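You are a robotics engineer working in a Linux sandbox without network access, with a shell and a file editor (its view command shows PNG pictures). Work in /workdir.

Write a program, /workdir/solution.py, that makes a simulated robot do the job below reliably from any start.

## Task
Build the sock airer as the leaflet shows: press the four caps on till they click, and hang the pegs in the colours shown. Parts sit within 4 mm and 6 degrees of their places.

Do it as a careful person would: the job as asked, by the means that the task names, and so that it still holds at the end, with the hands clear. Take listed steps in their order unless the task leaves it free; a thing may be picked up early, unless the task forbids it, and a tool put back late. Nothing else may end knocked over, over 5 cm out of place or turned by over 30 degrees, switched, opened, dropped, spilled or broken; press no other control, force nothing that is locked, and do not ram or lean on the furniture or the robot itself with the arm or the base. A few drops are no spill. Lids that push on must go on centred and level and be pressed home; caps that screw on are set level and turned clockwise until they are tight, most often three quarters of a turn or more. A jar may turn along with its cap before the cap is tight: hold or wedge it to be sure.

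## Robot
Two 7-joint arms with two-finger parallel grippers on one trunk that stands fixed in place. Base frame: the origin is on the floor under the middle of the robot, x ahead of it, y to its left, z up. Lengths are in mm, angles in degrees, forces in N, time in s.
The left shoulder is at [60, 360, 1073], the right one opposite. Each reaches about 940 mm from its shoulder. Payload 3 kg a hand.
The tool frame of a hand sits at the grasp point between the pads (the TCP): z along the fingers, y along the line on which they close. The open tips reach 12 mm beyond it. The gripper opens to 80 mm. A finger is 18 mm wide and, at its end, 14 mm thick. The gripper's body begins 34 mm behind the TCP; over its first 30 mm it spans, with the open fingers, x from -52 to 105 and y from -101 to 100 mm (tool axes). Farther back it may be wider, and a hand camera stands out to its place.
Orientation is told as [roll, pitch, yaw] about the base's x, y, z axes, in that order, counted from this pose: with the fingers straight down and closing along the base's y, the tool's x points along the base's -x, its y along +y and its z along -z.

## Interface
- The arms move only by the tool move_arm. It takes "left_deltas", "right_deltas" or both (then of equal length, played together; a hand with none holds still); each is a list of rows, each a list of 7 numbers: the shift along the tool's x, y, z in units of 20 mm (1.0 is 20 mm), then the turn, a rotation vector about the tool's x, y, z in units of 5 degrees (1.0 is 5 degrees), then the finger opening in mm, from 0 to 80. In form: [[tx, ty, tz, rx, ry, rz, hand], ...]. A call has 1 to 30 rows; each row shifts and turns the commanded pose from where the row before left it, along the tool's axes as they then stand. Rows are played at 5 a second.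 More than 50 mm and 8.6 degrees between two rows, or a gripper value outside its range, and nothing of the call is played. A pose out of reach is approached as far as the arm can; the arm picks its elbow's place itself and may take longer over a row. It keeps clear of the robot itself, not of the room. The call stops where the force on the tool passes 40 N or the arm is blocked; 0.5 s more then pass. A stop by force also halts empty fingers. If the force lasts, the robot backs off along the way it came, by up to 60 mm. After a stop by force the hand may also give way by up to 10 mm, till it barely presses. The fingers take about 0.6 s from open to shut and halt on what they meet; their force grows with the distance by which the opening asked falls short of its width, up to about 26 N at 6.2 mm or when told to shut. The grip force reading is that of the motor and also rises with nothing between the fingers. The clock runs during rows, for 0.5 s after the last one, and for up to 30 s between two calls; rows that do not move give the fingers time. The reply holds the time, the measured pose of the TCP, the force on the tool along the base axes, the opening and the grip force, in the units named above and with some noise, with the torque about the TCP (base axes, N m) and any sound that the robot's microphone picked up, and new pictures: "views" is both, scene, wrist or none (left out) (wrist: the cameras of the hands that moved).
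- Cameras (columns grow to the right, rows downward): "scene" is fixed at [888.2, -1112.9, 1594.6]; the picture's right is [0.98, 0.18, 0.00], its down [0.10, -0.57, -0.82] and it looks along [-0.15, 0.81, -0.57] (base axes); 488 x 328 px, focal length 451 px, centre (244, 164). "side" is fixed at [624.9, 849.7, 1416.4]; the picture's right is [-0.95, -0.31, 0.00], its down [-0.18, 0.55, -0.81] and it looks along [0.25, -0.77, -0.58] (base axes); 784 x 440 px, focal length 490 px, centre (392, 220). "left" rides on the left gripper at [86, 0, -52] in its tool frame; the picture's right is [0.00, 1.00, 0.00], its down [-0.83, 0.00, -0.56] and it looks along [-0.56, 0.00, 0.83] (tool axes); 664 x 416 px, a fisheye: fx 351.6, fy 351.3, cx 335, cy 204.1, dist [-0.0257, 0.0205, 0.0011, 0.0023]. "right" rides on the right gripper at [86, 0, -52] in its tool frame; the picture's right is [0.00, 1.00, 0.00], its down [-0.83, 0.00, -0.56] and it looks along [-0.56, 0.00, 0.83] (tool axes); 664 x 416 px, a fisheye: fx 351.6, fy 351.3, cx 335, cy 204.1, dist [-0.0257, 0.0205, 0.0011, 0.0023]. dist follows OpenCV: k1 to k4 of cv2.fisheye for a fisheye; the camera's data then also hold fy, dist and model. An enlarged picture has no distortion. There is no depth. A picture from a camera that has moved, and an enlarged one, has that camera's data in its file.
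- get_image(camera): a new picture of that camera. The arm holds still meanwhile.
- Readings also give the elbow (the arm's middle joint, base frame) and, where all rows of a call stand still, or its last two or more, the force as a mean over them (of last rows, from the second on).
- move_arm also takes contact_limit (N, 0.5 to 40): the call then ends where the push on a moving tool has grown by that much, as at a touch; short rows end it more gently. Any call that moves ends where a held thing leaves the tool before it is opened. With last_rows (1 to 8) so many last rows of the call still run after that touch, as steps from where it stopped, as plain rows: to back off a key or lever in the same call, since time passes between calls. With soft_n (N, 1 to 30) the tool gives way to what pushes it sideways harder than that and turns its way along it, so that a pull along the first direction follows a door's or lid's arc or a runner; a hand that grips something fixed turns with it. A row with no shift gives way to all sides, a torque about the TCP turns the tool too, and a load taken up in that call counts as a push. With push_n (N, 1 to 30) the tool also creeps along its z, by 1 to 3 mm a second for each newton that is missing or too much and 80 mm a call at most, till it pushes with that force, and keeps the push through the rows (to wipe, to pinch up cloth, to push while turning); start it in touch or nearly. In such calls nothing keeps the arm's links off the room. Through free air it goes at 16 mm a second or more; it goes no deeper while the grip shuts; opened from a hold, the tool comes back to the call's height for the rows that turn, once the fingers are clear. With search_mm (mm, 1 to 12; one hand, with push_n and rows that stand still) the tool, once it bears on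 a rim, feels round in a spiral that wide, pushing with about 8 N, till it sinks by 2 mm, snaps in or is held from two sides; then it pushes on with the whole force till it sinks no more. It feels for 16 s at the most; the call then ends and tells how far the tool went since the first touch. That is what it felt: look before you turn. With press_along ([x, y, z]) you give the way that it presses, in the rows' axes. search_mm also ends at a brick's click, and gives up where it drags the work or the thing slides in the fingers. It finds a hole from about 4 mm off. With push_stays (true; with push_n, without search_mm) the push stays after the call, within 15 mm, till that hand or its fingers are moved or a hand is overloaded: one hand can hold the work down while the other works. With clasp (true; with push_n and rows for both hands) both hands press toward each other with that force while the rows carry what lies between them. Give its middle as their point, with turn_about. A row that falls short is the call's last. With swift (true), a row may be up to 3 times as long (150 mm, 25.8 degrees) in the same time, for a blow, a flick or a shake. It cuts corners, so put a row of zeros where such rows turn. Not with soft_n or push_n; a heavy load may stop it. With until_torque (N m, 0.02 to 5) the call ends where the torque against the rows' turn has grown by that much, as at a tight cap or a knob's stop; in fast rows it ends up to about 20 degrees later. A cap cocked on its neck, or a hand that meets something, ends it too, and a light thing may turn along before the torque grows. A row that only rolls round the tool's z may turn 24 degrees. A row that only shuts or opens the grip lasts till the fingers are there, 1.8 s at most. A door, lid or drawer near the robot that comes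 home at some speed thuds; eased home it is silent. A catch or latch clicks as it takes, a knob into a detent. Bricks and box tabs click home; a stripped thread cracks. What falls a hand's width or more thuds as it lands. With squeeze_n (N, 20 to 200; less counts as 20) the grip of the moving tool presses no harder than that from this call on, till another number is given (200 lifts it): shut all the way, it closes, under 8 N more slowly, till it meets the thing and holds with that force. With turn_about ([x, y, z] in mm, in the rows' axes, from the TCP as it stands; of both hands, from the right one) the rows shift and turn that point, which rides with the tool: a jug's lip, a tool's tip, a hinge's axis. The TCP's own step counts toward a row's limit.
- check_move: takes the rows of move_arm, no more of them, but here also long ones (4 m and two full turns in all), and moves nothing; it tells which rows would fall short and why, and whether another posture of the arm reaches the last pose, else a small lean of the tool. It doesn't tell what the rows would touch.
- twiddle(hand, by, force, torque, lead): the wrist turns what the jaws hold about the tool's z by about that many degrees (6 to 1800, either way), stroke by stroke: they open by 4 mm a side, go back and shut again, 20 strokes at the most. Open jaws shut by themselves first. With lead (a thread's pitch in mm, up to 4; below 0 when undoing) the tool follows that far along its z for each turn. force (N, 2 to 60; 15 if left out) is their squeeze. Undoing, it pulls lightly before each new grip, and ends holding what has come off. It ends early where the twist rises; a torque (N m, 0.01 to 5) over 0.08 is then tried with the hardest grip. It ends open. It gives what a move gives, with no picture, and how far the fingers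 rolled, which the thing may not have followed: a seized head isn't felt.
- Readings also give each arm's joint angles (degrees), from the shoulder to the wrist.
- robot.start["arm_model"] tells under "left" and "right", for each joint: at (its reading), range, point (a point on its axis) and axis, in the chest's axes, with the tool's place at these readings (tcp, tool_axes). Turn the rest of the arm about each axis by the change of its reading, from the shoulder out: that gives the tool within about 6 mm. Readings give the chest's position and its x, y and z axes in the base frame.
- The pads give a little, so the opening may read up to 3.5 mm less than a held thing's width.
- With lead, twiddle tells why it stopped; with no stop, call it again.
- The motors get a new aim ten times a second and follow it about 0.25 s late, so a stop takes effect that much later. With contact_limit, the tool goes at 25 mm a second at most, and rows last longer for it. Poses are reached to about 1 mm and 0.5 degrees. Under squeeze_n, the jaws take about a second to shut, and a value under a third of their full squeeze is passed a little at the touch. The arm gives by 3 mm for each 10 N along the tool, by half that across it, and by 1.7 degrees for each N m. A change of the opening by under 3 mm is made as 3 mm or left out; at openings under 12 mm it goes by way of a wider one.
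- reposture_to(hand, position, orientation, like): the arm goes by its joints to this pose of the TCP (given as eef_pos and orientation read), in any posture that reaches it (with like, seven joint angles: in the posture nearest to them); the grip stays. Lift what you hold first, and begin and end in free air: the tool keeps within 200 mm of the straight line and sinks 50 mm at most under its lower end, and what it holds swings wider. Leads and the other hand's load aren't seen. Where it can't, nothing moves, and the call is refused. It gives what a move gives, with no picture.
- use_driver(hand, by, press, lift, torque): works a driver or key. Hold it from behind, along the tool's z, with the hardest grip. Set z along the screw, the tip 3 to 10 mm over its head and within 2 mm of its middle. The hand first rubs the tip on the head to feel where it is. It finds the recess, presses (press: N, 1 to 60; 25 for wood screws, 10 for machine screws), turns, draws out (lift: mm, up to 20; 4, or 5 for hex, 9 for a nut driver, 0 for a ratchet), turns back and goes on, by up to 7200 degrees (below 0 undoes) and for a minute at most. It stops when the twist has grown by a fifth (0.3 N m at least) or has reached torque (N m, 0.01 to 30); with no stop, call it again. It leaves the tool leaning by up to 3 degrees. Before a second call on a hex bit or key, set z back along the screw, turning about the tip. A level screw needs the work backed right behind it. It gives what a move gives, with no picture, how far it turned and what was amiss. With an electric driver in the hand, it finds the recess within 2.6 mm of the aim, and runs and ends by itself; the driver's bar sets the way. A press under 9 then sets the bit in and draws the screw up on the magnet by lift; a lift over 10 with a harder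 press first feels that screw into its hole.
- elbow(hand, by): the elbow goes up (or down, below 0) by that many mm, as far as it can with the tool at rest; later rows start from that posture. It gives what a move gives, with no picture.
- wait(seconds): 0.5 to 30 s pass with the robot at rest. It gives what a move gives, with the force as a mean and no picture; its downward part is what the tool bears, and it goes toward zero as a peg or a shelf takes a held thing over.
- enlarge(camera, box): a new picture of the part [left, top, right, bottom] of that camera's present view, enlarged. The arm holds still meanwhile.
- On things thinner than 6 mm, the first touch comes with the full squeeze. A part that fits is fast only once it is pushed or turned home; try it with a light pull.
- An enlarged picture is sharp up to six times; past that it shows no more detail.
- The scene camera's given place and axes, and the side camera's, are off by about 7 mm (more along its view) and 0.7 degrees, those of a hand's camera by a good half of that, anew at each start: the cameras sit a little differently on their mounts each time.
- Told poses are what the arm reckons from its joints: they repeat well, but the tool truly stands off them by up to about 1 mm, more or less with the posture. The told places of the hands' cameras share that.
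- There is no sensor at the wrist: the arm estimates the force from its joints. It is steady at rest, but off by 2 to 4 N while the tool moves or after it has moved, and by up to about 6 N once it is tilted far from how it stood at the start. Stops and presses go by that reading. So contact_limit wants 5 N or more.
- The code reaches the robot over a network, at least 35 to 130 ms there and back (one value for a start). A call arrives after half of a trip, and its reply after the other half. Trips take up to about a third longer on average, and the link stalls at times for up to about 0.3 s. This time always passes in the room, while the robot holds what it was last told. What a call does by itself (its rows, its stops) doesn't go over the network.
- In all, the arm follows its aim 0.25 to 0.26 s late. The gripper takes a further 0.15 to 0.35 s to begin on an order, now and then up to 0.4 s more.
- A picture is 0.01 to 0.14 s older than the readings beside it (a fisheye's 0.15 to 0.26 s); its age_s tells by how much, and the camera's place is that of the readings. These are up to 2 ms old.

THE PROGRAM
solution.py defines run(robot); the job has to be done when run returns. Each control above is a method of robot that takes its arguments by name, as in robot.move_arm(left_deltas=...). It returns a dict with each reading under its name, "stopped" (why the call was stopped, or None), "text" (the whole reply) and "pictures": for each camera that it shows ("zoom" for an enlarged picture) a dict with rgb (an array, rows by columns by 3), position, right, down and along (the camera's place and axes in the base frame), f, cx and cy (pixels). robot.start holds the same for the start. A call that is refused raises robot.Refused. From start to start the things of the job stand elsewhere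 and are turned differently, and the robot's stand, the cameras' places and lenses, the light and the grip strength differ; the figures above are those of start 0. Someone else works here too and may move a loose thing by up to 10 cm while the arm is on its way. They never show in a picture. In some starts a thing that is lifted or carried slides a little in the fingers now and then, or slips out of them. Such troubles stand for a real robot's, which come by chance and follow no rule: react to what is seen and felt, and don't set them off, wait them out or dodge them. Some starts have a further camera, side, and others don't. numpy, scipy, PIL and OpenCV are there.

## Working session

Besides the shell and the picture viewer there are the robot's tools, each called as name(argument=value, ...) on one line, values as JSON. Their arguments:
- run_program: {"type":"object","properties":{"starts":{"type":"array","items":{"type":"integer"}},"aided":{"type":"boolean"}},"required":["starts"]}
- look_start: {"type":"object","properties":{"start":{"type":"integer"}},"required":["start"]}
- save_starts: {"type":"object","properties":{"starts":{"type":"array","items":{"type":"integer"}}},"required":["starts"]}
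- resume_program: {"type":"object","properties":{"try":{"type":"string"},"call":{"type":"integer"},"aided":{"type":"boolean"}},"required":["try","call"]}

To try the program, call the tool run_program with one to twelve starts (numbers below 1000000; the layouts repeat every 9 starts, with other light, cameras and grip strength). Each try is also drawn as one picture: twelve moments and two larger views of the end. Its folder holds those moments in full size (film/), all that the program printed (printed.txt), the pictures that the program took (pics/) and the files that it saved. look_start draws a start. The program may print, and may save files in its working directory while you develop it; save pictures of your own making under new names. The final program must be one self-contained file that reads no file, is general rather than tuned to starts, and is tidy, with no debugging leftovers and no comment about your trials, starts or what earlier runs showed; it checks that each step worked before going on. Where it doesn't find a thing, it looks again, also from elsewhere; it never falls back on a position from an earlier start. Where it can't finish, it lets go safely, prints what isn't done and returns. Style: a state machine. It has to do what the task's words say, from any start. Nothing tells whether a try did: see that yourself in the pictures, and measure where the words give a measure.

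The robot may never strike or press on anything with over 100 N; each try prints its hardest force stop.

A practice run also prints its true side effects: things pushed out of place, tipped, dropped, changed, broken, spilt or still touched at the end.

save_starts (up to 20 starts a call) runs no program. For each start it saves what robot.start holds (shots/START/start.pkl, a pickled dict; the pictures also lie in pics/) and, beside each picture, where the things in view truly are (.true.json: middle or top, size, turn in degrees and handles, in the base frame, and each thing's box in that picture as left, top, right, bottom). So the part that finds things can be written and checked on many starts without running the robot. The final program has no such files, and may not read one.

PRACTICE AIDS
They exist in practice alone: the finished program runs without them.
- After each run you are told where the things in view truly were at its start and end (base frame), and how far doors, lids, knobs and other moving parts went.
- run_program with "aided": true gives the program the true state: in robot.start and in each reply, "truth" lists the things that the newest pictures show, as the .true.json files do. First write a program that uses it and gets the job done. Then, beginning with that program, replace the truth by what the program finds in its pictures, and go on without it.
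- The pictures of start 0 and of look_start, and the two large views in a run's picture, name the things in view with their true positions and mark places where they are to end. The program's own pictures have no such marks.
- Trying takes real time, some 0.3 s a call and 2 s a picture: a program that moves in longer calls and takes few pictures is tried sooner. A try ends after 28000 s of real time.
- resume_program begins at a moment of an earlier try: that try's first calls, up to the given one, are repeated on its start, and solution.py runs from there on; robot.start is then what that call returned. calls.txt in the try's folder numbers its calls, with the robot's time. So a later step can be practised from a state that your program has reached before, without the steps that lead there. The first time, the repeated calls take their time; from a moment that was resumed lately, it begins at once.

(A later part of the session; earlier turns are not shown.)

```bash
cd /workdir; cat src/b_kinematics.py src/c_shapes.py
```

```text
# --------------------------------------------------------------------------
# The arm's kinematics and bulk
# --------------------------------------------------------------------------

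TIP = 12.1            # how far the finger tips reach beyond the TCP
FINGER_HALF = 9.0     # half of a finger's width
REST_POSTURE = np.array([0.0, 30.0, 0.0, 120.0, 0.0, 40.0, 0.0])
ELBOW_BEND = 46.0     # least bend of the elbow; straighter, the arm sticks


def balls(points, radius):
    return np.c_[points, np.full(len(points), radius)]


def finger_balls(opening):
    tips = grid((-7, 0, 7), (2, 7, 12), (10.1, 4, -3))
    shanks = grid((-6, 6), (5, 16), (-14,)), grid((-6, 6), (8, 22), (-27,))
    one = np.vstack([balls(tips, 2), balls(shanks[0], 5), balls(shanks[1], 6)])
    one[:, 1] += opening / 2
    return np.vstack([one, one * (1, -1, 1, 1)])


PALM_BALLS = np.vstack([
    balls(grid((-9, 9), np.linspace(-88, 88, 9), (-48,)), 14),
    balls(grid((0,), np.linspace(-72, 72, 5), (-78,)), 32),
    balls(grid((-38,), (-14, 14), (-58, -78, -98)), 15),
    [(92, 0, -62, 21), (70, 0, -82, 11), (50, 0, -96, 11)],
    balls(grid((0,), (0,), (-130, -170, -210, -245)), 52),
    balls(grid((0,), (-60, 60), (-122,)), 30)])


def hand_boxes(opening):
    """What the hand hides from its own camera, in the tool frame."""
    items = [box((-32, 32), (-102, 102), (-105, -38)), box((-18, 18), (-102, 102), (-40, -33))]
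    for side in (1, -1):
        inner = opening / 2
        items.append(box((-9.5, 9.5), (side * inner, side * (inner + 14.5)), (-10, 9.5)))
        items.append(box((-11, 11), (side * (inner + 6), side * (inner + 28)), (-36, -6)))
    return items


class Kinematics:
    """Forward and inverse kinematics of one arm, for many poses at a time."""

    def __init__(self, model, chest, inward):
        self.at = np.array(model["at"], float)
        self.low, self.high = np.array(model["range"], float).T
        self.points = place(chest, model["point"])
        self.axes = unit(np.array(model["axis"]) @ chest[:3, :3].T)
        axes = Rotation.from_matrix(np.array(model["tool_axes"]).T).as_matrix()
        self.tool = chest @ pose_of(model["tcp"], axes)
        self.shoulder = self.points[0]
        self.link_balls = self._link_balls(inward)

    def _link_balls(self, inward):
        """Balls round the forearm and wrist; the forearm's strut lies on the inner side."""
        wrist, back = self.points[5], unit(self.points[3] - self.points[5])
        along = self.axes[4] * np.sign(self.axes[4] @ back)
        strut = self.axes[5] * np.sign(self.axes[5] @ self.axes[3]) * inward
        spots = [(0, -5, 58), (0, 35, 58), (0, 75, 55), (55, 85, 42), (110, 80, 40), (165, 55, 52),
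                 (215, 10, 62), (280, 0, 62), (345, 0, 62)]
        items = [(*(wrist + a * along + b * strut), r) for a, b, r in spots]
        return np.array(items + [(*(self.points[3] + b * strut), 68) for b in (-50, 50)])

    def links(self, joints):
        """The motion of each link from the model's posture: (7, n, 4, 4)."""
        motion, result = np.broadcast_to(np.eye(4), (len(joints), 4, 4)), []
        for point, axis, angle in zip(self.points, self.axes, np.radians(joints - self.at).T):
            cross = np.cross(np.eye(3), axis)
            step = np.tile(np.eye(4), (len(joints), 1, 1))
            step[:, :3, :3] += (np.sin(angle)[:, None, None] * cross
                                + (1 - np.cos(angle))[:, None, None] * (cross @ cross))
            step[:, :3, 3] = point - step[:, :3, :3] @ point
            motion = motion @ step
            result.append(motion)
        return np.array(result)

    def _linearised(self, joints, poses):
        links = self.links(joints)
        tool = links[-1] @ self.tool
        axes = np.einsum("jnab,jb->nja", links[:, :, :3, :3], self.axes)
        points = np.einsum("jnab,jb->nja", links[:, :, :3, :3], self.points)
        points += links[:, :, :3, 3].transpose(1, 0, 2)
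        jacobian = np.concatenate([np.cross(axes, tool[:, None, :3, 3] - points) / 400, axes], 2)
        turns = Rotation.from_matrix(poses[:, :3, :3] @ tool[:, :3, :3].transpose(0, 2, 1)).as_rotvec()
        return jacobian.transpose(0, 2, 1), np.c_[(poses[:, :3, 3] - tool[:, :3, 3]) / 400, turns]

    def first_guess(self, poses):
        joints = np.tile(self.at, (len(poses), 1))
        joints[:, :6] = (0, 35, 0, 95, 0, 50)
        offset = poses[:, :3, 3] - self.shoulder
        joints[:, 0] = np.degrees(np.arctan2(offset[:, 1], offset[:, 0])) * np.sign(self.axes[0][2])
        links = self.links(joints)
        change = (links[-1] @ self.tool)[:, :3, :3].transpose(0, 2, 1) @ poses[:, :3, :3]
        roll = np.degrees(np.arctan2(change[:, 1, 0] - change[:, 0, 1], change[:, 0, 0] + change[:, 1, 1]))
        middle = (self.low[6] + self.high[6]) / 2
        roll *= np.sign(self.axes[6] @ self.tool[:3, 2])
        joints[:, 6] = middle + wrapped(joints[:, 6] + roll - middle)
        return joints

    def solve(self, poses, guess=None, rounds=30):
        """The postures that the arm would take at these poses, and their margins in degrees."""
        poses = np.asarray(poses)
        joints = self.first_guess(poses) if guess is None else np.array(guess, float)
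        for _ in range(rounds):
            jacobian, error = self._linearised(joints, poses)
            pull = -0.4 * np.radians(joints - REST_POSTURE)
            rest = error - np.einsum("nab,nb->na", jacobian, pull)
            gram = jacobian @ jacobian.transpose(0, 2, 1) + 1e-4 * np.eye(6)
            step = pull + np.einsum("nab,na->nb", jacobian, np.linalg.solve(gram, rest[..., None])[..., 0])
            joints += np.degrees(step / np.maximum(1, np.abs(step).max(1, keepdims=True) / 0.35))
            joints[:, 3] = np.maximum(joints[:, 3], ELBOW_BEND - 10)
        margins = np.minimum(joints - self.low, self.high - joints).min(1) - 8
        margins = np.minimum(margins, joints[:, 3] - ELBOW_BEND)
        missed = np.linalg.norm(self._linearised(joints, poses)[1], axis=1) > 0.02
        return joints, np.where(missed, -90.0, margins)

    def arm_balls(self, joints):
        """Centres of the forearm's balls in these postures: (n, balls, 3)."""
        forearm = self.links(joints)[4]
        return self.link_balls[:, :3] @ forearm[:, :3, :3].transpose(0, 2, 1) + forearm[:, None, :3, 3]


# --------------------------------------------------------------------------
# The parts of the kit
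# --------------------------------------------------------------------------

TABLE = 740.0
TRAY_HALF = np.array([95.0, 150.0])
TRAY_FLOOR, TRAY_RIM, SOCKET_TOP = 6.0, 14.0, 36.0
SOCKET_X, SOCKET_Y, SOCKET_HALF = 73.0, 128.0, 11.3
LEG_SHOULDER, LEG_LENGTH = 174.0, 212.0
SLAT = 12.0           # thickness of rails and bars
PEG_HOLES = (75.0, 25.0, -25.0, -75.0)
PEG_NECK, PEG_LENGTH, PEG_IN_BLOCK = 67.0, 83.0, 5.0
CAP_HEIGHT = 19.5
BLOCK_HEIGHT = 32.0

# Colours as log(R/G) and log(B/G) less those of the table, and how far they may stray.
COLOURS = {
    "table": (0.0, 0.0, 0.10), "teal": (-1.05, 0.21, 0.62), "white": (-0.20, 0.20, 0.15),
    "grey": (-0.27, 0.28, 0.17), "wood": (0.03, -0.15, 0.11), "red": (0.90, 0.10, 0.42),
    "yellow": (0.03, -1.05, 0.55), "purple": (0.17, 0.85, 0.36), "blue": (-0.58, 0.73, 0.36)}
PEG_COLOURS = ("red", "yellow", "purple", "blue")


def ring(radius, z, centre=(0, 0), count=32):
    angles = np.linspace(0, 2 * np.pi, count, endpoint=False)
    return np.c_[centre[0] + radius * np.cos(angles), centre[1] + radius * np.sin(angles), np.full(count, z)]


def lathe(*profile):
    return np.vstack([ring(radius, z) for radius, z in profile])


def rounded(half_x, half_y, radius, z):
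    """The corners of a rectangle with rounded corners, counter-clockwise."""
    arcs = []
    for quarter, (sx, sy) in enumerate(((1, 1), (-1, 1), (-1, -1), (1, -1))):
        angles = np.radians(90 * quarter + np.linspace(0, 90, 5))
        arcs.append(np.c_[sx * (half_x - radius) + radius * np.cos(angles),
                          sy * (half_y - radius) + radius * np.sin(angles), np.full(5, z)])
    return np.vstack(arcs)


def along_loop(corners, spacing):
    """Evenly spaced points on a closed line, and its tangents there."""
    loop = np.vstack([corners, corners[:1]])
    steps = np.diff(loop, axis=0)
    run = np.r_[0, np.cumsum(np.linalg.norm(steps, axis=1))]
    at = np.arange(spacing / 2, run[-1], spacing)
    index = np.searchsorted(run, at) - 1
    return loop[index] + unit(steps[index]) * (at - run[index])[:, None], unit(steps[index])


def face_edges(loops):
    """Edge points of a flat face, as rows of point, way out of the face, and face normal."""
    rows = []
    for corners, spacing, is_hole, normal in loops:
        points, tangents = along_loop(corners, spacing)
        out = np.cross(tangents, UP) * (-1 if is_hole else 1)
        rows.append(np.c_[points, out, np.tile(normal, (len(points), 1))])
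    return np.vstack(rows)


@dataclass
class Shape:
    """What a part looks like and how much room it takes, in its own frame."""
    solids: list                 # convex pieces, for the outline
    boxes: list                  # for clearances and lines of sight
    creases: np.ndarray = field(default_factory=lambda: np.zeros((0, 9)))
    axis: int = 2                # the long axis, or the axis of a round part
    width: float = 0.0           # across the fingers

    def __post_init__(self):
        self.corners = np.vstack(self.solids or [self.creases[:, :3]])
        self.centre = (self.corners.min(0) + self.corners.max(0)) / 2
        skins = [place(pose, grid(*[np.linspace(-h, h, max(2, int(h / 7) + 1)) for h in half]))
                 for pose, half in self.boxes]
        self.skin = np.vstack(skins or [self.corners])


def slat_shape(half_length, half_width, holes):
    loops = []
    for side in (1, -1):
        z = side * SLAT / 2
        loops.append((rounded(half_length, half_width, 6, z), 4.0, False, side * UP))
        loops += [(ring(radius, z, (x, 0)), 1.3, True, side * UP) for x, radius in holes]
    body = np.vstack([rounded(half_length, half_width, 6, z) for z in (-SLAT / 2, SLAT / 2)])
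    inner = half_length / 3
    solids = [np.c_[np.clip(body[:, 0], low, high), body[:, 1:]]
              for low, high in ((-half_length, -inner), (-inner, inner), (inner, half_length))]
    bulk = box((-half_length, half_length), (-half_width, half_width), (-SLAT / 2, SLAT / 2))
    return Shape(solids, [bulk], face_edges(loops), axis=0, width=2 * half_width)


def base_shape():
    hx, hy = TRAY_HALF
    levels = ((3.7, 0.0), (1.8, 2.0), (0.0, TRAY_RIM - 1.5), (1.0, TRAY_RIM))
    solids = [np.vstack([rounded(hx - inset, hy - inset, 11 - inset, z) for inset, z in levels])]
    boxes = [box((-hx, hx), (-hy, hy), (0, TRAY_FLOOR))]
    loops = []
    for side in (1, -1):
        boxes.append(box((side * (hx - 3), side * hx), (-hy, hy), (0, TRAY_RIM)))
        boxes.append(box((-hx, hx), (side * (hy - 3), side * hy), (0, TRAY_RIM)))
    for x, y in grid((SOCKET_X, -SOCKET_X), (SOCKET_Y, -SOCKET_Y)):
        xs, ys = (x - SOCKET_HALF, x + SOCKET_HALF), (y - SOCKET_HALF, y + SOCKET_HALF)
        solids.append(grid(xs, ys, (TRAY_FLOOR, SOCKET_TOP)))
        boxes.append(box(xs, ys, (0, SOCKET_TOP)))
        loops.append((rounded(8.3, 8.3, 0.1, SOCKET_TOP - 1.7) + (x, y, 0), 1.5, True, UP))
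    return Shape(solids, boxes, face_edges(loops), axis=1)


def leg_shape():
    def square(half, *heights):
        return grid((-half, half), (-half, half), heights)
    solids = [np.vstack([square(6, 0), square(8, 3, 60)]), square(8, 60, 120), square(8, 120, LEG_SHOULDER),
              lathe((5, LEG_SHOULDER), (5, LEG_LENGTH - 6), (1.9, LEG_LENGTH))]
    boxes = [box((-8, 8), (-8, 8), (0, LEG_SHOULDER)), box((-5, 5), (-5, 5), (LEG_SHOULDER, LEG_LENGTH))]
    return Shape(solids, boxes, width=16.0)


def peg_shape(sunk=0.0):
    tip = ((5.9, sunk),) if sunk else ((3, 0), (5.9, 6))
    solids = [lathe(*tip, (5.9, PEG_NECK)),
              lathe((8.8, PEG_NECK), (10, PEG_NECK + 2), (10, PEG_LENGTH - 4.6), (7, PEG_LENGTH))]
    boxes = [box((-5.5, 5.5), (-5.5, 5.5), (0, PEG_NECK)), box((-9.5, 9.5), (-9.5, 9.5), (PEG_NECK, PEG_LENGTH))]
    return Shape(solids, boxes, width=20.0)


def cap_shape():
    solid = lathe((9.9, 0), (9.9, CAP_HEIGHT - 4.2), (8.6, CAP_HEIGHT - 1.7), (6.7, CAP_HEIGHT))
    return Shape([solid], [box((-9.5, 9.5), (-9.5, 9.5), (0, CAP_HEIGHT))], width=20.0)


def finger_shape(opening):
    """The edges of the black pads and grey fingers; the way out leads to the darker side."""
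    edges = (((9, 9.45, -4.7), (9, 9.45, 8.3), -Y), ((9, 14.25, -4.7), (9, 14.25, 8.3), Y),
             ((9, 2.5, 9.3), (9, 8.4, 9.3), -UP), ((9, 10.4, 9.3), (9, 13.2, 9.3), UP),
             ((-9, 3, -5.6), (-9, 7.5, -5.6), UP), ((9, 16.7, -7.55), (9, 24.7, -20.05), (0, 0.84, 0.54)))
    rows = []
    for start, end, out in edges:
        points = np.linspace(start, end, int(np.linalg.norm(np.subtract(end, start)) / 0.7))
        rows.append(np.c_[points + opening / 2 * Y, np.tile((*out, *X), (len(points), 1))])
    rows = np.vstack(rows)
    return Shape([], [], np.vstack([rows, rows * np.tile((1, -1, 1), 3)]))


SHAPES = {
    "base": base_shape(), "leg": leg_shape(), "peg": peg_shape(), "cap": cap_shape(),
    "rail": slat_shape(86, 11, [(SOCKET_X, 5.7), (-SOCKET_X, 5.7)]),
    "bar": slat_shape(141, 13, [(SOCKET_Y, 5.5), (-SOCKET_Y, 5.5)] + [(x, 6.4) for x in PEG_HOLES])}
PEG_ABOVE_BLOCK = peg_shape(BLOCK_HEIGHT - PEG_IN_BLOCK)
KIT_COLOURS = {"base": "teal", "leg": "white", "rail": "grey", "bar": "wood", "cap": "teal"}


# How a part can rest on a level surface: its pose above that surface.
ON_ITS_SIDE = turn(Y, -90)
RESTING = {
    "base": [np.eye(4)], "rail": [pose_of(SLAT / 2 * UP)], "bar": [pose_of(SLAT / 2 * UP)],
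    "leg": [pose_of((LEG_LENGTH / 2, 0, 8), ON_ITS_SIDE)],
    "cap": [np.eye(4), pose_of((CAP_HEIGHT / 2, 0, 10), ON_ITS_SIDE), pose_of(CAP_HEIGHT * UP, turn(Y, 180))],
    "peg": [pose_of(PEG_IN_BLOCK * UP), pose_of((PEG_LENGTH / 2, 0, 5.5), turn(Y, -86.3))]}


@dataclass(eq=False)
class Part:
    kind: str
    colour: str
    pose: np.ndarray

    @property
    def shape(self):
        return SHAPES[self.kind]

    @property
    def centre(self):
        return place(self.pose, self.shape.centre)

    @property
    def boxes(self):
        return placed_boxes(self.pose, self.shape.boxes)

    @property
    def skin(self):
        return place(self.pose, self.shape.skin)

    @property
    def upright(self):
        return self.pose[2, 2] > 0.9
```

```bash
cd /workdir; cat src/d_vision.py src/e_arm.py
```

```text
# --------------------------------------------------------------------------
# Pictures, and fitting shapes to their edges
# --------------------------------------------------------------------------

def tones(rgb):
    """log(R/G), log(B/G) and log brightness: shade changes only the last."""
    logs = np.log(np.maximum(rgb, 0) + 2)
    return np.stack([logs[..., 0] - logs[..., 1], logs[..., 2] - logs[..., 1], logs[..., 1]], -1)


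def likeness(tone, colour):
    """Near 1 where the tone (less the table's) has that colour, near 0 elsewhere."""
    red, blue, spread = COLOURS[colour]
    off = np.hypot(tone[..., 0] - red, tone[..., 1] - blue) / spread
    return 1 / (1 + off ** 4)


class Lens:
    """Maps points to pixels for a camera at a pose (x right, y down, z ahead)."""

    def __init__(self, picture, pose):
        self.pose, self.eye = pose, pose[:3, 3]
        self.size = np.array(picture["rgb"].shape[1::-1])
        self.focus = np.array([picture["f"], picture.get("fy", picture["f"])])
        self.centre = np.array([picture["cx"], picture["cy"]]) - 0.5
        self.bend = picture["dist"] if picture.get("model") == "fisheye" else None

    def depth(self, points):
        return (points - self.eye) @ self.pose[:3, 2]

    def pixels(self, points):
        local = (np.asarray(points, float) - self.eye) @ self.pose[:3, :3]
        if self.bend is None:
            return self.centre + self.focus * local[..., :2] / np.maximum(local[..., 2:], 1.0)
        side = np.linalg.norm(local[..., :2], axis=-1, keepdims=True) + 1e-9
        angle = np.minimum(np.arctan2(side, local[..., 2:]), 1.5)
        angle = angle * (1 + sum(k * angle ** (2 * i + 2) for i, k in enumerate(self.bend)))
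        return self.centre + self.focus * local[..., :2] * angle / side

    def rays(self, pixels):
        flat = (np.asarray(pixels, float) - self.centre) / self.focus
        if self.bend is not None:
            bent = np.linalg.norm(flat, axis=-1, keepdims=True) + 1e-9
            angle = bent
            for _ in range(6):
                angle = bent / (1 + sum(k * angle ** (2 * i + 2) for i, k in enumerate(self.bend)))
            flat = flat * np.tan(angle) / bent
        return unit(np.concatenate([flat, np.ones_like(flat[..., :1])], -1) @ self.pose[:3, :3].T)

    def on_level(self, pixels, z):
        rays = self.rays(pixels)
        return self.eye + rays * (z - self.eye[2]) / np.minimum(rays[..., 2:], -1e-6)

    def frames(self, pixels, margin=0.0):
        return np.all((pixels >= margin) & (pixels <= self.size - 1 - margin), axis=-1)


class View(Lens):
    """A picture with its camera, the table's tone in it, and the hand that is in the way."""

    def __init__(self, picture, pose, table_tone, hand=()):
        super().__init__(picture, pose)
        self.rgb = picture["rgb"].astype(np.float32)
        self.table_tone, self.hand = table_tone, list(hand)

    def sample(self, pixels, image=None):
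        pixels = np.asarray(pixels, np.float32)
        rows = pixels.reshape(len(pixels), -1, 2)
        image = self.rgb if image is None else image
        values = cv2.remap(image, rows[..., 0], rows[..., 1], cv2.INTER_LINEAR, borderMode=cv2.BORDER_REPLICATE)
        return values.reshape(pixels.shape[:-1] + image.shape[2:])

    def tone_image(self, blur=1.0):
        return tones(cv2.GaussianBlur(self.rgb, (0, 0), blur)) - self.table_tone.astype(np.float32)


@dataclass
class Fit:
    pose: np.ndarray
    support: float = 0.0     # the share of the visible edge points that lie on an edge
    seen: int = 0            # how many edge points were visible

    def good(self, support=0.55, seen=25):
        return self.support >= support and self.seen >= seen


def outline(view, shape, pose, spacing=4.0):
    """Points of the shape on its outline in this view, and the outward ways in the picture."""
    hulls, points, normals = [], [np.zeros((0, 3))], [np.zeros((0, 2))]
    for solid in shape.solids:
        world = place(pose, solid)
        if view.depth(world).min() < 8:
            continue
        pixels = view.pixels(world)
        order = cv2.convexHull(pixels.astype(np.float32), returnPoints=False)[:, 0]
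        if len(order) < 3:
            continue
        loop = np.r_[order, order[:1]]
        steps = np.diff(pixels[loop], axis=0)
        lengths = np.linalg.norm(steps, axis=1) + 1e-9
        run = np.r_[0, np.cumsum(lengths)]
        at = np.arange(spacing / 2, run[-1], max(spacing, run[-1] / 250))
        index = np.searchsorted(run, at) - 1
        share = ((at - run[index]) / lengths[index])[:, None]
        points.append(solid[loop[index]] * (1 - share) + solid[loop[index + 1]] * share)
        out = unit(steps)[:, ::-1] * (1, -1)
        out *= np.sign(np.sum(out * (pixels[order] - pixels[order].mean(0)), axis=1, keepdims=True))
        normals.append(out[index])
        hulls.append((out, np.sum(out * pixels[order], axis=1)))
    points, normals = np.vstack(points), np.vstack(normals)
    beyond = view.pixels(place(pose, points)) + 1.5 * normals
    free = np.ones(len(points), bool)
    for out, limits in hulls:
        free &= np.any(beyond @ out.T > limits, axis=1)
    return points[free], normals[free]


def edge_points(view, shape, pose, blockers):
    """The shape's visible edge points, their outward ways, and which of them are creases."""
    points, normals = outline(view, shape, pose)
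    creases = shape.creases
    at = place(pose, creases[:, :3])
    facing = np.sum(unit(view.eye - at) * (creases[:, 6:] @ pose[:3, :3].T), axis=1) > 0.2
    creases, at = creases[facing], at[facing]
    tangents = np.cross(creases[:, 3:6], creases[:, 6:]) @ pose[:3, :3].T
    across = unit(view.pixels(at + 0.1 * tangents) - view.pixels(at))[:, ::-1] * (1, -1)
    outward = view.pixels(at + 0.1 * creases[:, 3:6] @ pose[:3, :3].T) - view.pixels(at)
    across *= np.sign(np.sum(across * outward, axis=1, keepdims=True))
    is_crease = np.r_[np.zeros(len(points), bool), np.ones(len(creases), bool)]
    points, normals = np.vstack([points, creases[:, :3]]), np.vstack([normals, across])
    world = place(pose, points)
    visible = view.frames(view.pixels(world), 6) & (view.depth(world) > 8)
    visible[visible] = ~blockers.hide(view.eye, world[visible], 1.0)
    return points[visible], normals[visible], is_crease[visible]


def edge_candidates(view, pixels, normals, is_crease, colour, reach):
    """Along each normal: the places of edges, and how well each suits the part's edge."""
    steps = np.arange(-reach - 6, reach + 7)
    line = pixels[:, None] + steps[:, None] * normals[:, None]
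    tangents = (normals[:, ::-1] * (1, -1))[:, None]
    profile = np.mean([view.sample(line + s * tangents) for s in (-2.4, -1.2, 0, 1.2, 2.4)], axis=0)
    smooth = cv2.GaussianBlur(profile, (7, 1), 1.0)
    slope = np.linalg.norm(np.gradient(smooth, axis=1), axis=2)
    means = tones(cv2.blur(profile, (3, 1))) - view.table_tone
    inside, outside = np.roll(means, 3, axis=1), np.roll(means, -3, axis=1)
    darker = np.clip((inside[..., 2] - outside[..., 2]) / 0.3, 0, 1)
    contrast = np.clip(np.linalg.norm(inside - outside, axis=2) / 0.25, 0, 1)
    if colour is None:
        suits = darker
    else:
        own, other = likeness(inside, colour), likeness(outside, colour)
        change = np.clip(own - other, 0, 1)
        suits = np.where(is_crease[:, None], own * np.maximum(darker, 0.6 * change),
                         np.maximum(change * contrast, 0.3 * own * contrast))
    left, right = np.roll(slope, 1, axis=1), np.roll(slope, -1, axis=1)
    peak = (slope >= left) & (slope > right) & (np.abs(steps) <= reach) & view.frames(line, 3)
    strongest = cv2.dilate(slope, np.ones((1, 9), np.uint8))
    suits = suits * peak * (slope / (strongest + 1e-6)) ** 2 * slope / (slope + 0.02 * smooth.mean(2) + 0.3)
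    return steps + 0.5 * (left - right) / np.minimum(left - 2 * slope + right, -1e-6) * peak, suits


def fit_shape(sights, colour, pose, slack, reach=5.0, frame=np.eye(3), pivot=None, blockers=()):
    """Moves a part from its guessed pose till its edges lie on those of the pictures.

    sights are pairs of a view and a shape; slack says how far the part may shift along
    and turn about the axes of frame; reach is how far an edge is sought.
    """
    pivot = place(pose, sights[0][1].centre) if pivot is None else pivot
    slack = np.asarray(slack, float)

    def moved(change):
        axes = Rotation.from_rotvec(frame @ np.radians(change[3:] * slack[3:])).as_matrix()
        return pose_of(pivot + frame @ (change[:3] * slack[:3]) - axes @ pivot, axes) @ pose

    change, result = np.zeros(6), Fit(pose)
    for span in np.geomspace(reach, 0.7, 7):
        now, rows = moved(change), []
        nudged = [moved(change + 1e-3 * e) for e in np.eye(6)]
        for view, shape in sights:
            points, normals, is_crease = edge_points(view, shape, now, Boxes(view.hand + list(blockers)))
            if not len(points):
                continue
            pixels = view.pixels(place(now, points))
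            scale = view.focus[0] / view.depth(place(now, points))
            window = np.maximum(span * scale, 2.5)
            places, suits = edge_candidates(view, pixels, normals, is_crease, colour, int(min(window.max(), 90)))
            best = np.argmax(suits * np.exp(-(places / window[:, None]) ** 2), axis=1)
            pick = np.arange(len(points)), best
            slopes = [np.sum((view.pixels(place(p, points)) - pixels) * normals, axis=1) * 1e3 for p in nudged]
            unit_error = np.maximum(0.25 * span * scale, 0.6)
            rows.append(np.c_[np.c_[np.array(slopes).T, places[pick]] / unit_error[:, None], suits[pick]])
        if sum(len(r) for r in rows) < 8:
            return Fit(pose)
        rows = np.vstack(rows)
        slopes, offsets, suits = rows[:, :6], rows[:, 6], rows[:, 7]
        step = np.zeros(6)
        for width in (4.0, 2.0, 1.5, 1.0, 1.0):
            weights = suits / (1 + ((offsets - slopes @ step) / width) ** 2) ** 2
            step = np.linalg.solve((slopes.T * weights) @ slopes + np.eye(6), (slopes.T * weights) @ offsets - change)
        change = change + step
        hits = (np.abs(offsets - slopes @ step) < 2.2) & (suits > 0.08)
        result = Fit(moved(change), hits.mean(), len(hits))
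    return result



def coverage(view, shape, pose, colour, blockers=()):
    """How much more of the part's colour lies just within its outline than just beyond it."""
    points, normals, is_crease = edge_points(view, shape, pose, Boxes(view.hand + list(blockers)))
    world, normals = place(pose, points[~is_crease]), normals[~is_crease]
    if len(world) < 5:
        return 0.0
    pixels, step = view.pixels(world), normals * (view.focus[0] / view.depth(world))[:, None]
    inside, outside = (likeness(tones(np.mean([view.sample(pixels + mm * step) for mm in band], axis=0))
                                - view.table_tone, colour) for band in ((-3, -4, -5), (3, 4, 5)))
    return float(np.mean(np.maximum(inside - outside, 0)))

# --------------------------------------------------------------------------
# Driving an arm
# --------------------------------------------------------------------------

ROW_SHIFT, ROW_TURN, MOST_ROWS = 42.0, 8.0, 30


def between(start, end, share):
    change = Rotation.from_matrix(start[:3, :3].T @ end[:3, :3]).as_rotvec()
    return pose_of(start[:3, 3] + share * (end[:3, 3] - start[:3, 3]),
                   start[:3, :3] @ Rotation.from_rotvec(share * change).as_matrix())


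def paced(path, step):
    """Cuts a path into rows of at most that step, which start and end gently."""
    spans = [max(shift / step, angle / ROW_TURN, 1e-6) for shift, angle in map(apart, path, path[1:])]
    run = np.r_[0, np.cumsum(spans)]
    speeds = np.ones(max(1, int(np.ceil(run[-1]))))
    if step > 15:
        speeds = np.r_[0.5, speeds[1:], 0.6, 0.25]
    poses = []
    for at in np.cumsum(speeds) / speeds.sum() * run[-1]:
        k = min(np.searchsorted(run, at), len(spans)) - 1
        poses.append(between(path[k], path[k + 1], (at - run[k]) / spans[k]))
    return poses


def picture_pose(picture):
    axes = np.c_[picture["right"], picture["down"], picture["along"]]
    return pose_of(picture["position"], Rotation.from_matrix(axes).as_matrix())


class Arm:
    """One arm with its hand and the camera on it."""

    def __init__(self, robot, name):
        self.robot, self.name, self.side = robot, name, 1 if name == "left" else -1
        chest = pose_of(robot.start["chest position"], np.array(robot.start["chest axes"]).T)
        self.kinematics = Kinematics(robot.start["arm_model"][name], chest, -self.side)
        self.read(robot.start)
        self.asked = self.opening
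        self.picture = robot.start["pictures"].get(name) or self.snap()
        self.mount = inverse(self.pose) @ picture_pose(self.picture)    # the camera, as told
        self.mount_error = np.eye(4)
        self.table_tone = np.zeros(3)
        self.load, self.hold = None, None                               # a held part and its place in the hand

    def read(self, reply):
        name = self.name
        axes = Rotation.from_euler("xyz", reply[name + "_orientation"], degrees=True).as_matrix()
        self.pose = pose_of(reply[name + "_eef_pos"], axes @ FINGERS_DOWN)
        self.joints = np.array(reply[name + "_joint angles"], float)
        self.opening = reply[name + "_grip_width"]
        return reply

    def follow(self, path, step=ROW_SHIFT, rest=0, **options):
        """Plays a path from the present pose; gives the last reply."""
        poses = [self.pose] + paced([self.pose] + list(path), step)
        rows = []
        for before, after in zip(poses, poses[1:]):
            change = inverse(before) @ after
            turning = Rotation.from_matrix(change[:3, :3]).as_rotvec(degrees=True)
            rows.append([float(v) for v in (*change[:3, 3] / 20, *turning / 5, self.asked)])
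        return self.play(rows + [self.still_row()] * rest, **options)

    def still_row(self):
        return [0.0] * 6 + [float(self.asked)]

    def play(self, rows, **options):
        for chunk in np.array_split(np.array(rows), -(-len(rows) // MOST_ROWS)):
            reply = self.read(self.robot.move_arm(**{self.name + "_deltas": chunk.tolist()}, **options))
            if reply["stopped"]:
                break
        if self.load:
            self.load.pose = self.pose @ self.hold
        return reply

    def go(self, *path, step=ROW_SHIFT, rest=0):
        """A move through free air, which has to arrive."""
        stopped = self.follow(path, step, rest)["stopped"]
        self.check_load()
        shift, angle = apart(self.pose, path[-1])
        if stopped or shift > 20 or angle > 5:
            raise Trouble(f"the {self.name} arm did not arrive: {stopped or 'out of reach'}")

    def settle(self, pose, tolerance=0.5):
        for _ in range(3):
            shift, angle = apart(self.pose, pose)
            if shift < tolerance and angle < tolerance:
                break
            self.go(pose, step=10)

    def feel(self, pose, limit=8.0, step=5.0):
        """Moves slowly till there or till something pushes back; gives the reply."""
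        reply = self.follow([pose], step, contact_limit=limit)
        self.check_load()
        return reply

    def grip(self, opening):
        self.asked = opening
        return self.play([self.still_row()])

    def holds(self, width):
        return width - 4.5 < self.opening < width + 1.5

    def check_load(self):
        if self.load and self.opening < 0.4 * self.load.shape.width:
            raise Trouble(f"the {self.load.kind} has slipped from the {self.name} hand")

    def snap(self):
        return self.robot.get_image(camera=self.name)["pictures"][self.name]

    def view_of(self, picture):
        told = pose_of(place(self.pose, self.mount[:3, 3]), picture_pose(picture)[:3, :3])
        camera = self.pose @ self.mount_error @ inverse(self.pose) @ told
        return View(picture, camera, self.table_tone, placed_boxes(self.pose, hand_boxes(self.opening)))

    def look(self):
        view = self.view_of(self.snap())
        self.check_load()
        return view

    def enlarge(self, corners):
        reply = self.robot.enlarge(camera=self.name, box=[int(v) for v in corners])
        return self.view_of(reply["pictures"]["zoom"])

    def calibrate(self, shots):
        """Finds how the camera really sits, from pictures of the fingers: (picture, opening)."""
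        sights = [(View(picture, self.mount, np.zeros(3)), finger_shape(opening)) for picture, opening in shots]
        frame, eye = self.mount[:3, :3], self.mount[:3, 3]
        fits = [fit_shape(sights, None, pose_of(frame @ guess), (2.5, 2.5, 4, 0.25, 0.25, 0.25), 3, frame, eye)
                for guess in grid((0, -3, 3), (0, -3, 3), (0, -5, 5))]
        best = max(fits, key=lambda fit: fit.support)
        if best.good(0.6):
            self.mount_error = inverse(best.pose)
        return best.good(0.6)
```

```bash
cd /workdir; cat src/f_finding.py src/g_scene.py
```

```text
# --------------------------------------------------------------------------
# Finding the parts on the table
# --------------------------------------------------------------------------

CELL = 2.5
MAP_CORNER = np.array([470.0, -720.0])
MAP_SIZE = (264, 576)
MAP_CELLS = MAP_CORNER + CELL * np.moveaxis(np.indices(MAP_SIZE), 0, -1)
FLAT = (10, 10, 0.01, 0.01, 0.01, 6)       # the freedom of a part that lies on the table
UPRIGHT = (10, 10, 0.01, 0.01, 0.01, 0.01)


def cells_of(points):
    """The map's row and column under each point."""
    cells = np.rint((np.asarray(points)[..., :2] - MAP_CORNER) / CELL).astype(int)
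    return tuple(np.moveaxis(np.clip(cells, 0, np.subtract(MAP_SIZE, 1)), -1, 0))


def shown(view, blockers):
    """The pixels of a view in which neither the hand nor one of these boxes stands."""
    columns, rows = np.meshgrid(*[np.arange(2, n, 4) for n in view.size])
    ends = view.eye + 2000 * view.rays(np.c_[columns.ravel(), rows.ravel()])
    hidden = Boxes(view.hand + list(blockers)).hide(view.eye, ends, 1.5).reshape(rows.shape)
    return cv2.resize(1.0 - hidden.astype(np.float32), tuple(view.size.tolist()))


class TableMap:
    """The table as seen from straight above, put together from several views."""

    def __init__(self, views, blockers=()):
        self.views, self.blockers = views, list(blockers)
        self.images = [np.dstack([view.tone_image(0.7), shown(view, blockers)]) for view in views]
        self.levels = {}

    def level(self, z):
        """For each view, the tones on this level and how much its word counts there."""
        if z not in self.levels:
            points = np.dstack([MAP_CELLS, np.full(MAP_SIZE, z)])
            self.levels[z] = []
            for view, image in zip(self.views, self.images):
                pixels = view.pixels(points)
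                values = view.sample(pixels, image)
                steepness = (view.eye[2] - z) / np.sum((points - view.eye) ** 2, axis=-1) * 400
                weight = (values[..., 3] > 0.9) * view.frames(pixels, 1) * steepness ** 3
                self.levels[z].append((values[..., :3], weight.astype(np.float32)))
        return self.levels[z]

    def weight(self, z=TABLE):
        return sum(weight for _, weight in self.level(z))

    def colour(self, name, z):
        return sum(likeness(tone, name) * weight for tone, weight in self.level(z)) / (self.weight(z) + 1e-9)

    def guesses(self, kind, colour, resting, count):
        """The poses at which the part's footprint best covers its colour."""
        corners = place(resting, SHAPES[kind].corners)
        standing = kind == "peg" and resting[2, 2] > 0.9
        level = TABLE + (corners[:, 2].max() - 8 if standing else min(corners[:, 2].max() * 0.6, 10))
        picture = self.colour(colour, round(level)).astype(np.float32)
        reach = int(np.linalg.norm(corners[:, :2], axis=1).max() / CELL) + 7
        is_round = kind in ("cap", "peg") and abs(resting[2, 2]) > 0.9
        yaws = [0] if is_round else np.arange(-90, 90, min(30, 180 / round(reach / 1.4)))
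        scores = []
        for yaw in yaws:
            hull = cv2.convexHull(np.rint(16 * (corners @ turn(UP, yaw).T / CELL + reach)[:, 1::-1]).astype(np.int32))
            inside = cv2.fillConvexPoly(np.zeros((2 * reach + 1,) * 2, np.uint8), hull, 1, shift=4)
            away, depth = (cv2.distanceTransform(mask, cv2.DIST_L2, 3) for mask in (1 - inside, inside))
            core, fringe = depth > 1.2, (away > 1.5) & (away < 4.5)
            scores.append(cv2.filter2D(picture, -1, core / core.sum() - fringe / fringe.sum(), borderType=0))
        best, which = np.max(scores, axis=0), np.argmax(scores, axis=0)
        peaks = np.argwhere((best == cv2.dilate(best, np.ones((9, 9), np.uint8))) & (best > 0.2))
        peaks = sorted(map(tuple, peaks), key=lambda cell: -best[cell])[:count]
        ends = (0,) if is_round or kind in ("base", "rail", "bar") else (0, 180)
        return [flat_pose(*MAP_CELLS[cell], TABLE, yaws[which[cell]] + end) @ resting for cell in peaks for end in ends]

    def best_view(self, part):
        weights = [weight[cells_of(part.skin)].mean() for _, weight in self.level(round(part.centre[2] / 20) * 20)]
        return self.views[int(np.argmax(weights))]

    def find(self, kind, colour, count):
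        """Parts of this kind, each with a mark for how sure it is; false ones may be among them."""
        found = []
        for resting in RESTING[kind]:
            for guess in self.guesses(kind, colour, resting, count + 3):
                part = Part(kind, colour, guess)
                view = self.best_view(part)
                fit = refit(part, view, 7.0, self.blockers)
                part.pose = fit.pose
                cover = coverage(view, visible_shape(part), fit.pose, colour, self.blockers)
                found.append((part, (fit.support, cover, fit.seen)))
        return found


def visible_shape(part):
    return PEG_ABOVE_BLOCK if part.kind == "peg" and part.upright else part.shape


def refit(part, view, reach, blockers=()):
    """Fits a part that rests on the table or stands in the peg block."""
    slack = UPRIGHT if part.kind in ("cap", "peg") and abs(part.pose[2, 2]) > 0.9 else FLAT
    return fit_shape([(view, visible_shape(part))], part.colour, part.pose, slack, reach, blockers=blockers)


def overlap(a, b):
    """The larger share of either part that lies in the other."""
    return max(np.mean(Boxes(p.boxes).distance(q.skin) < 3) for p, q in ((a, b), (b, a)))


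def distinct(found):
    """The surest parts that do not take up each other's room."""
    kept = []
    for part, mark in sorted(found, key=lambda item: -item[1][0]-item[1][1]):
        if mark[0]+mark[1] > 0.7 and all(overlap(part, other) < 0.3 for other, _ in kept):
            kept.append((part, mark))
    return kept

# --------------------------------------------------------------------------
# What is known about the table, and the leaflet's steps
# --------------------------------------------------------------------------

@dataclass(eq=False)
class Job:
    """One part to be fitted."""
    name: str
    kind: str
    colour: str
    seat: np.ndarray     # where the part belongs, in the base's frame
    on: tuple = ()       # the jobs whose parts carry this one
    part: Part = None    # the part, once it is on
    done: bool = False
    setbacks: int = 0


def leaflet_jobs(peg_colours):
    """The leaflet's steps in order; peg_colours gives each bar's colours from left to right."""
    rows, sides = {"far": SOCKET_X, "near": -SOCKET_X}, {"right": -SOCKET_Y, "left": SOCKET_Y}
    level = TRAY_FLOOR + LEG_SHOULDER
    legs = {(row, side): Job(f"{row} {side} leg", "leg", "white", pose_of((x, y, TRAY_FLOOR)))
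            for side, y in sides.items() for row, x in rows.items()}
    rails = [Job(f"{side} rail", "rail", "grey", pose_of((0, y, level + SLAT / 2)),
                 (legs["far", side], legs["near", side])) for side, y in sides.items()]
    bars = {row: Job(f"{row} bar", "bar", "wood", flat_pose(x, 0, level + 1.5 * SLAT, 90),
                     (legs[row, "left"], legs[row, "right"])) for row, x in rows.items()}
    caps = [Job(f"{row} {side} cap", "cap", "teal", pose_of((x, sides[side], level + 2 * SLAT)), (legs[row, side],))
            for row, x in rows.items() for side in ("left", "right")]
    pegs = [Job(f"{colour} peg {k + 1} of the {row} bar", "peg", colour,
                pose_of((x, y, level + 2 * SLAT - PEG_NECK)), (bars[row],))
            for row, x in rows.items() for k, (y, colour) in enumerate(zip(PEG_HOLES, peg_colours[row]))]
    return [*legs.values(), *rails, *bars.values(), *caps, *pegs]


class Scene:
    def __init__(self):
        self.base, self.site = None, None
        self.loose, self.jobs = [], []
        self.block, self.backdrop = [], []
        self.ground = np.zeros(MAP_SIZE)      # how far each cell is from the table's edge or an unknown thing

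    @property
    def airer(self):
        return [self.base] + [job.part for job in self.jobs if job.part]

    def boxes(self, *without):
        """All that stands on the table."""
        parts = [part for part in self.airer + self.loose if part and part not in without]
        return self.block + self.backdrop + [item for part in parts for item in part.boxes]

    def move_base(self, pose):
        change = pose @ inverse(self.base.pose)
        for part in self.airer:
            part.pose = change @ part.pose

    def goal(self, job, base=None):
        """Where the job's part has to go: as its supports stand, or on a base at that pose."""
        pose = (self.base.pose if base is None else base) @ job.seat
        if base is not None or not job.on or not all(support.part for support in job.on):
            return pose
        if job.kind == "peg":
            return job.on[0].part.pose @ inverse(job.on[0].seat) @ job.seat
        pins = np.array([place(support.part.pose, (LEG_LENGTH - 6) * UP) for support in job.on])
        yaw = heading(pins[0] - pins[1] if len(pins) == 2 else pose[:3, 0])
        return flat_pose(*pins.mean(0)[:2], pose[2, 3], yaw)
```

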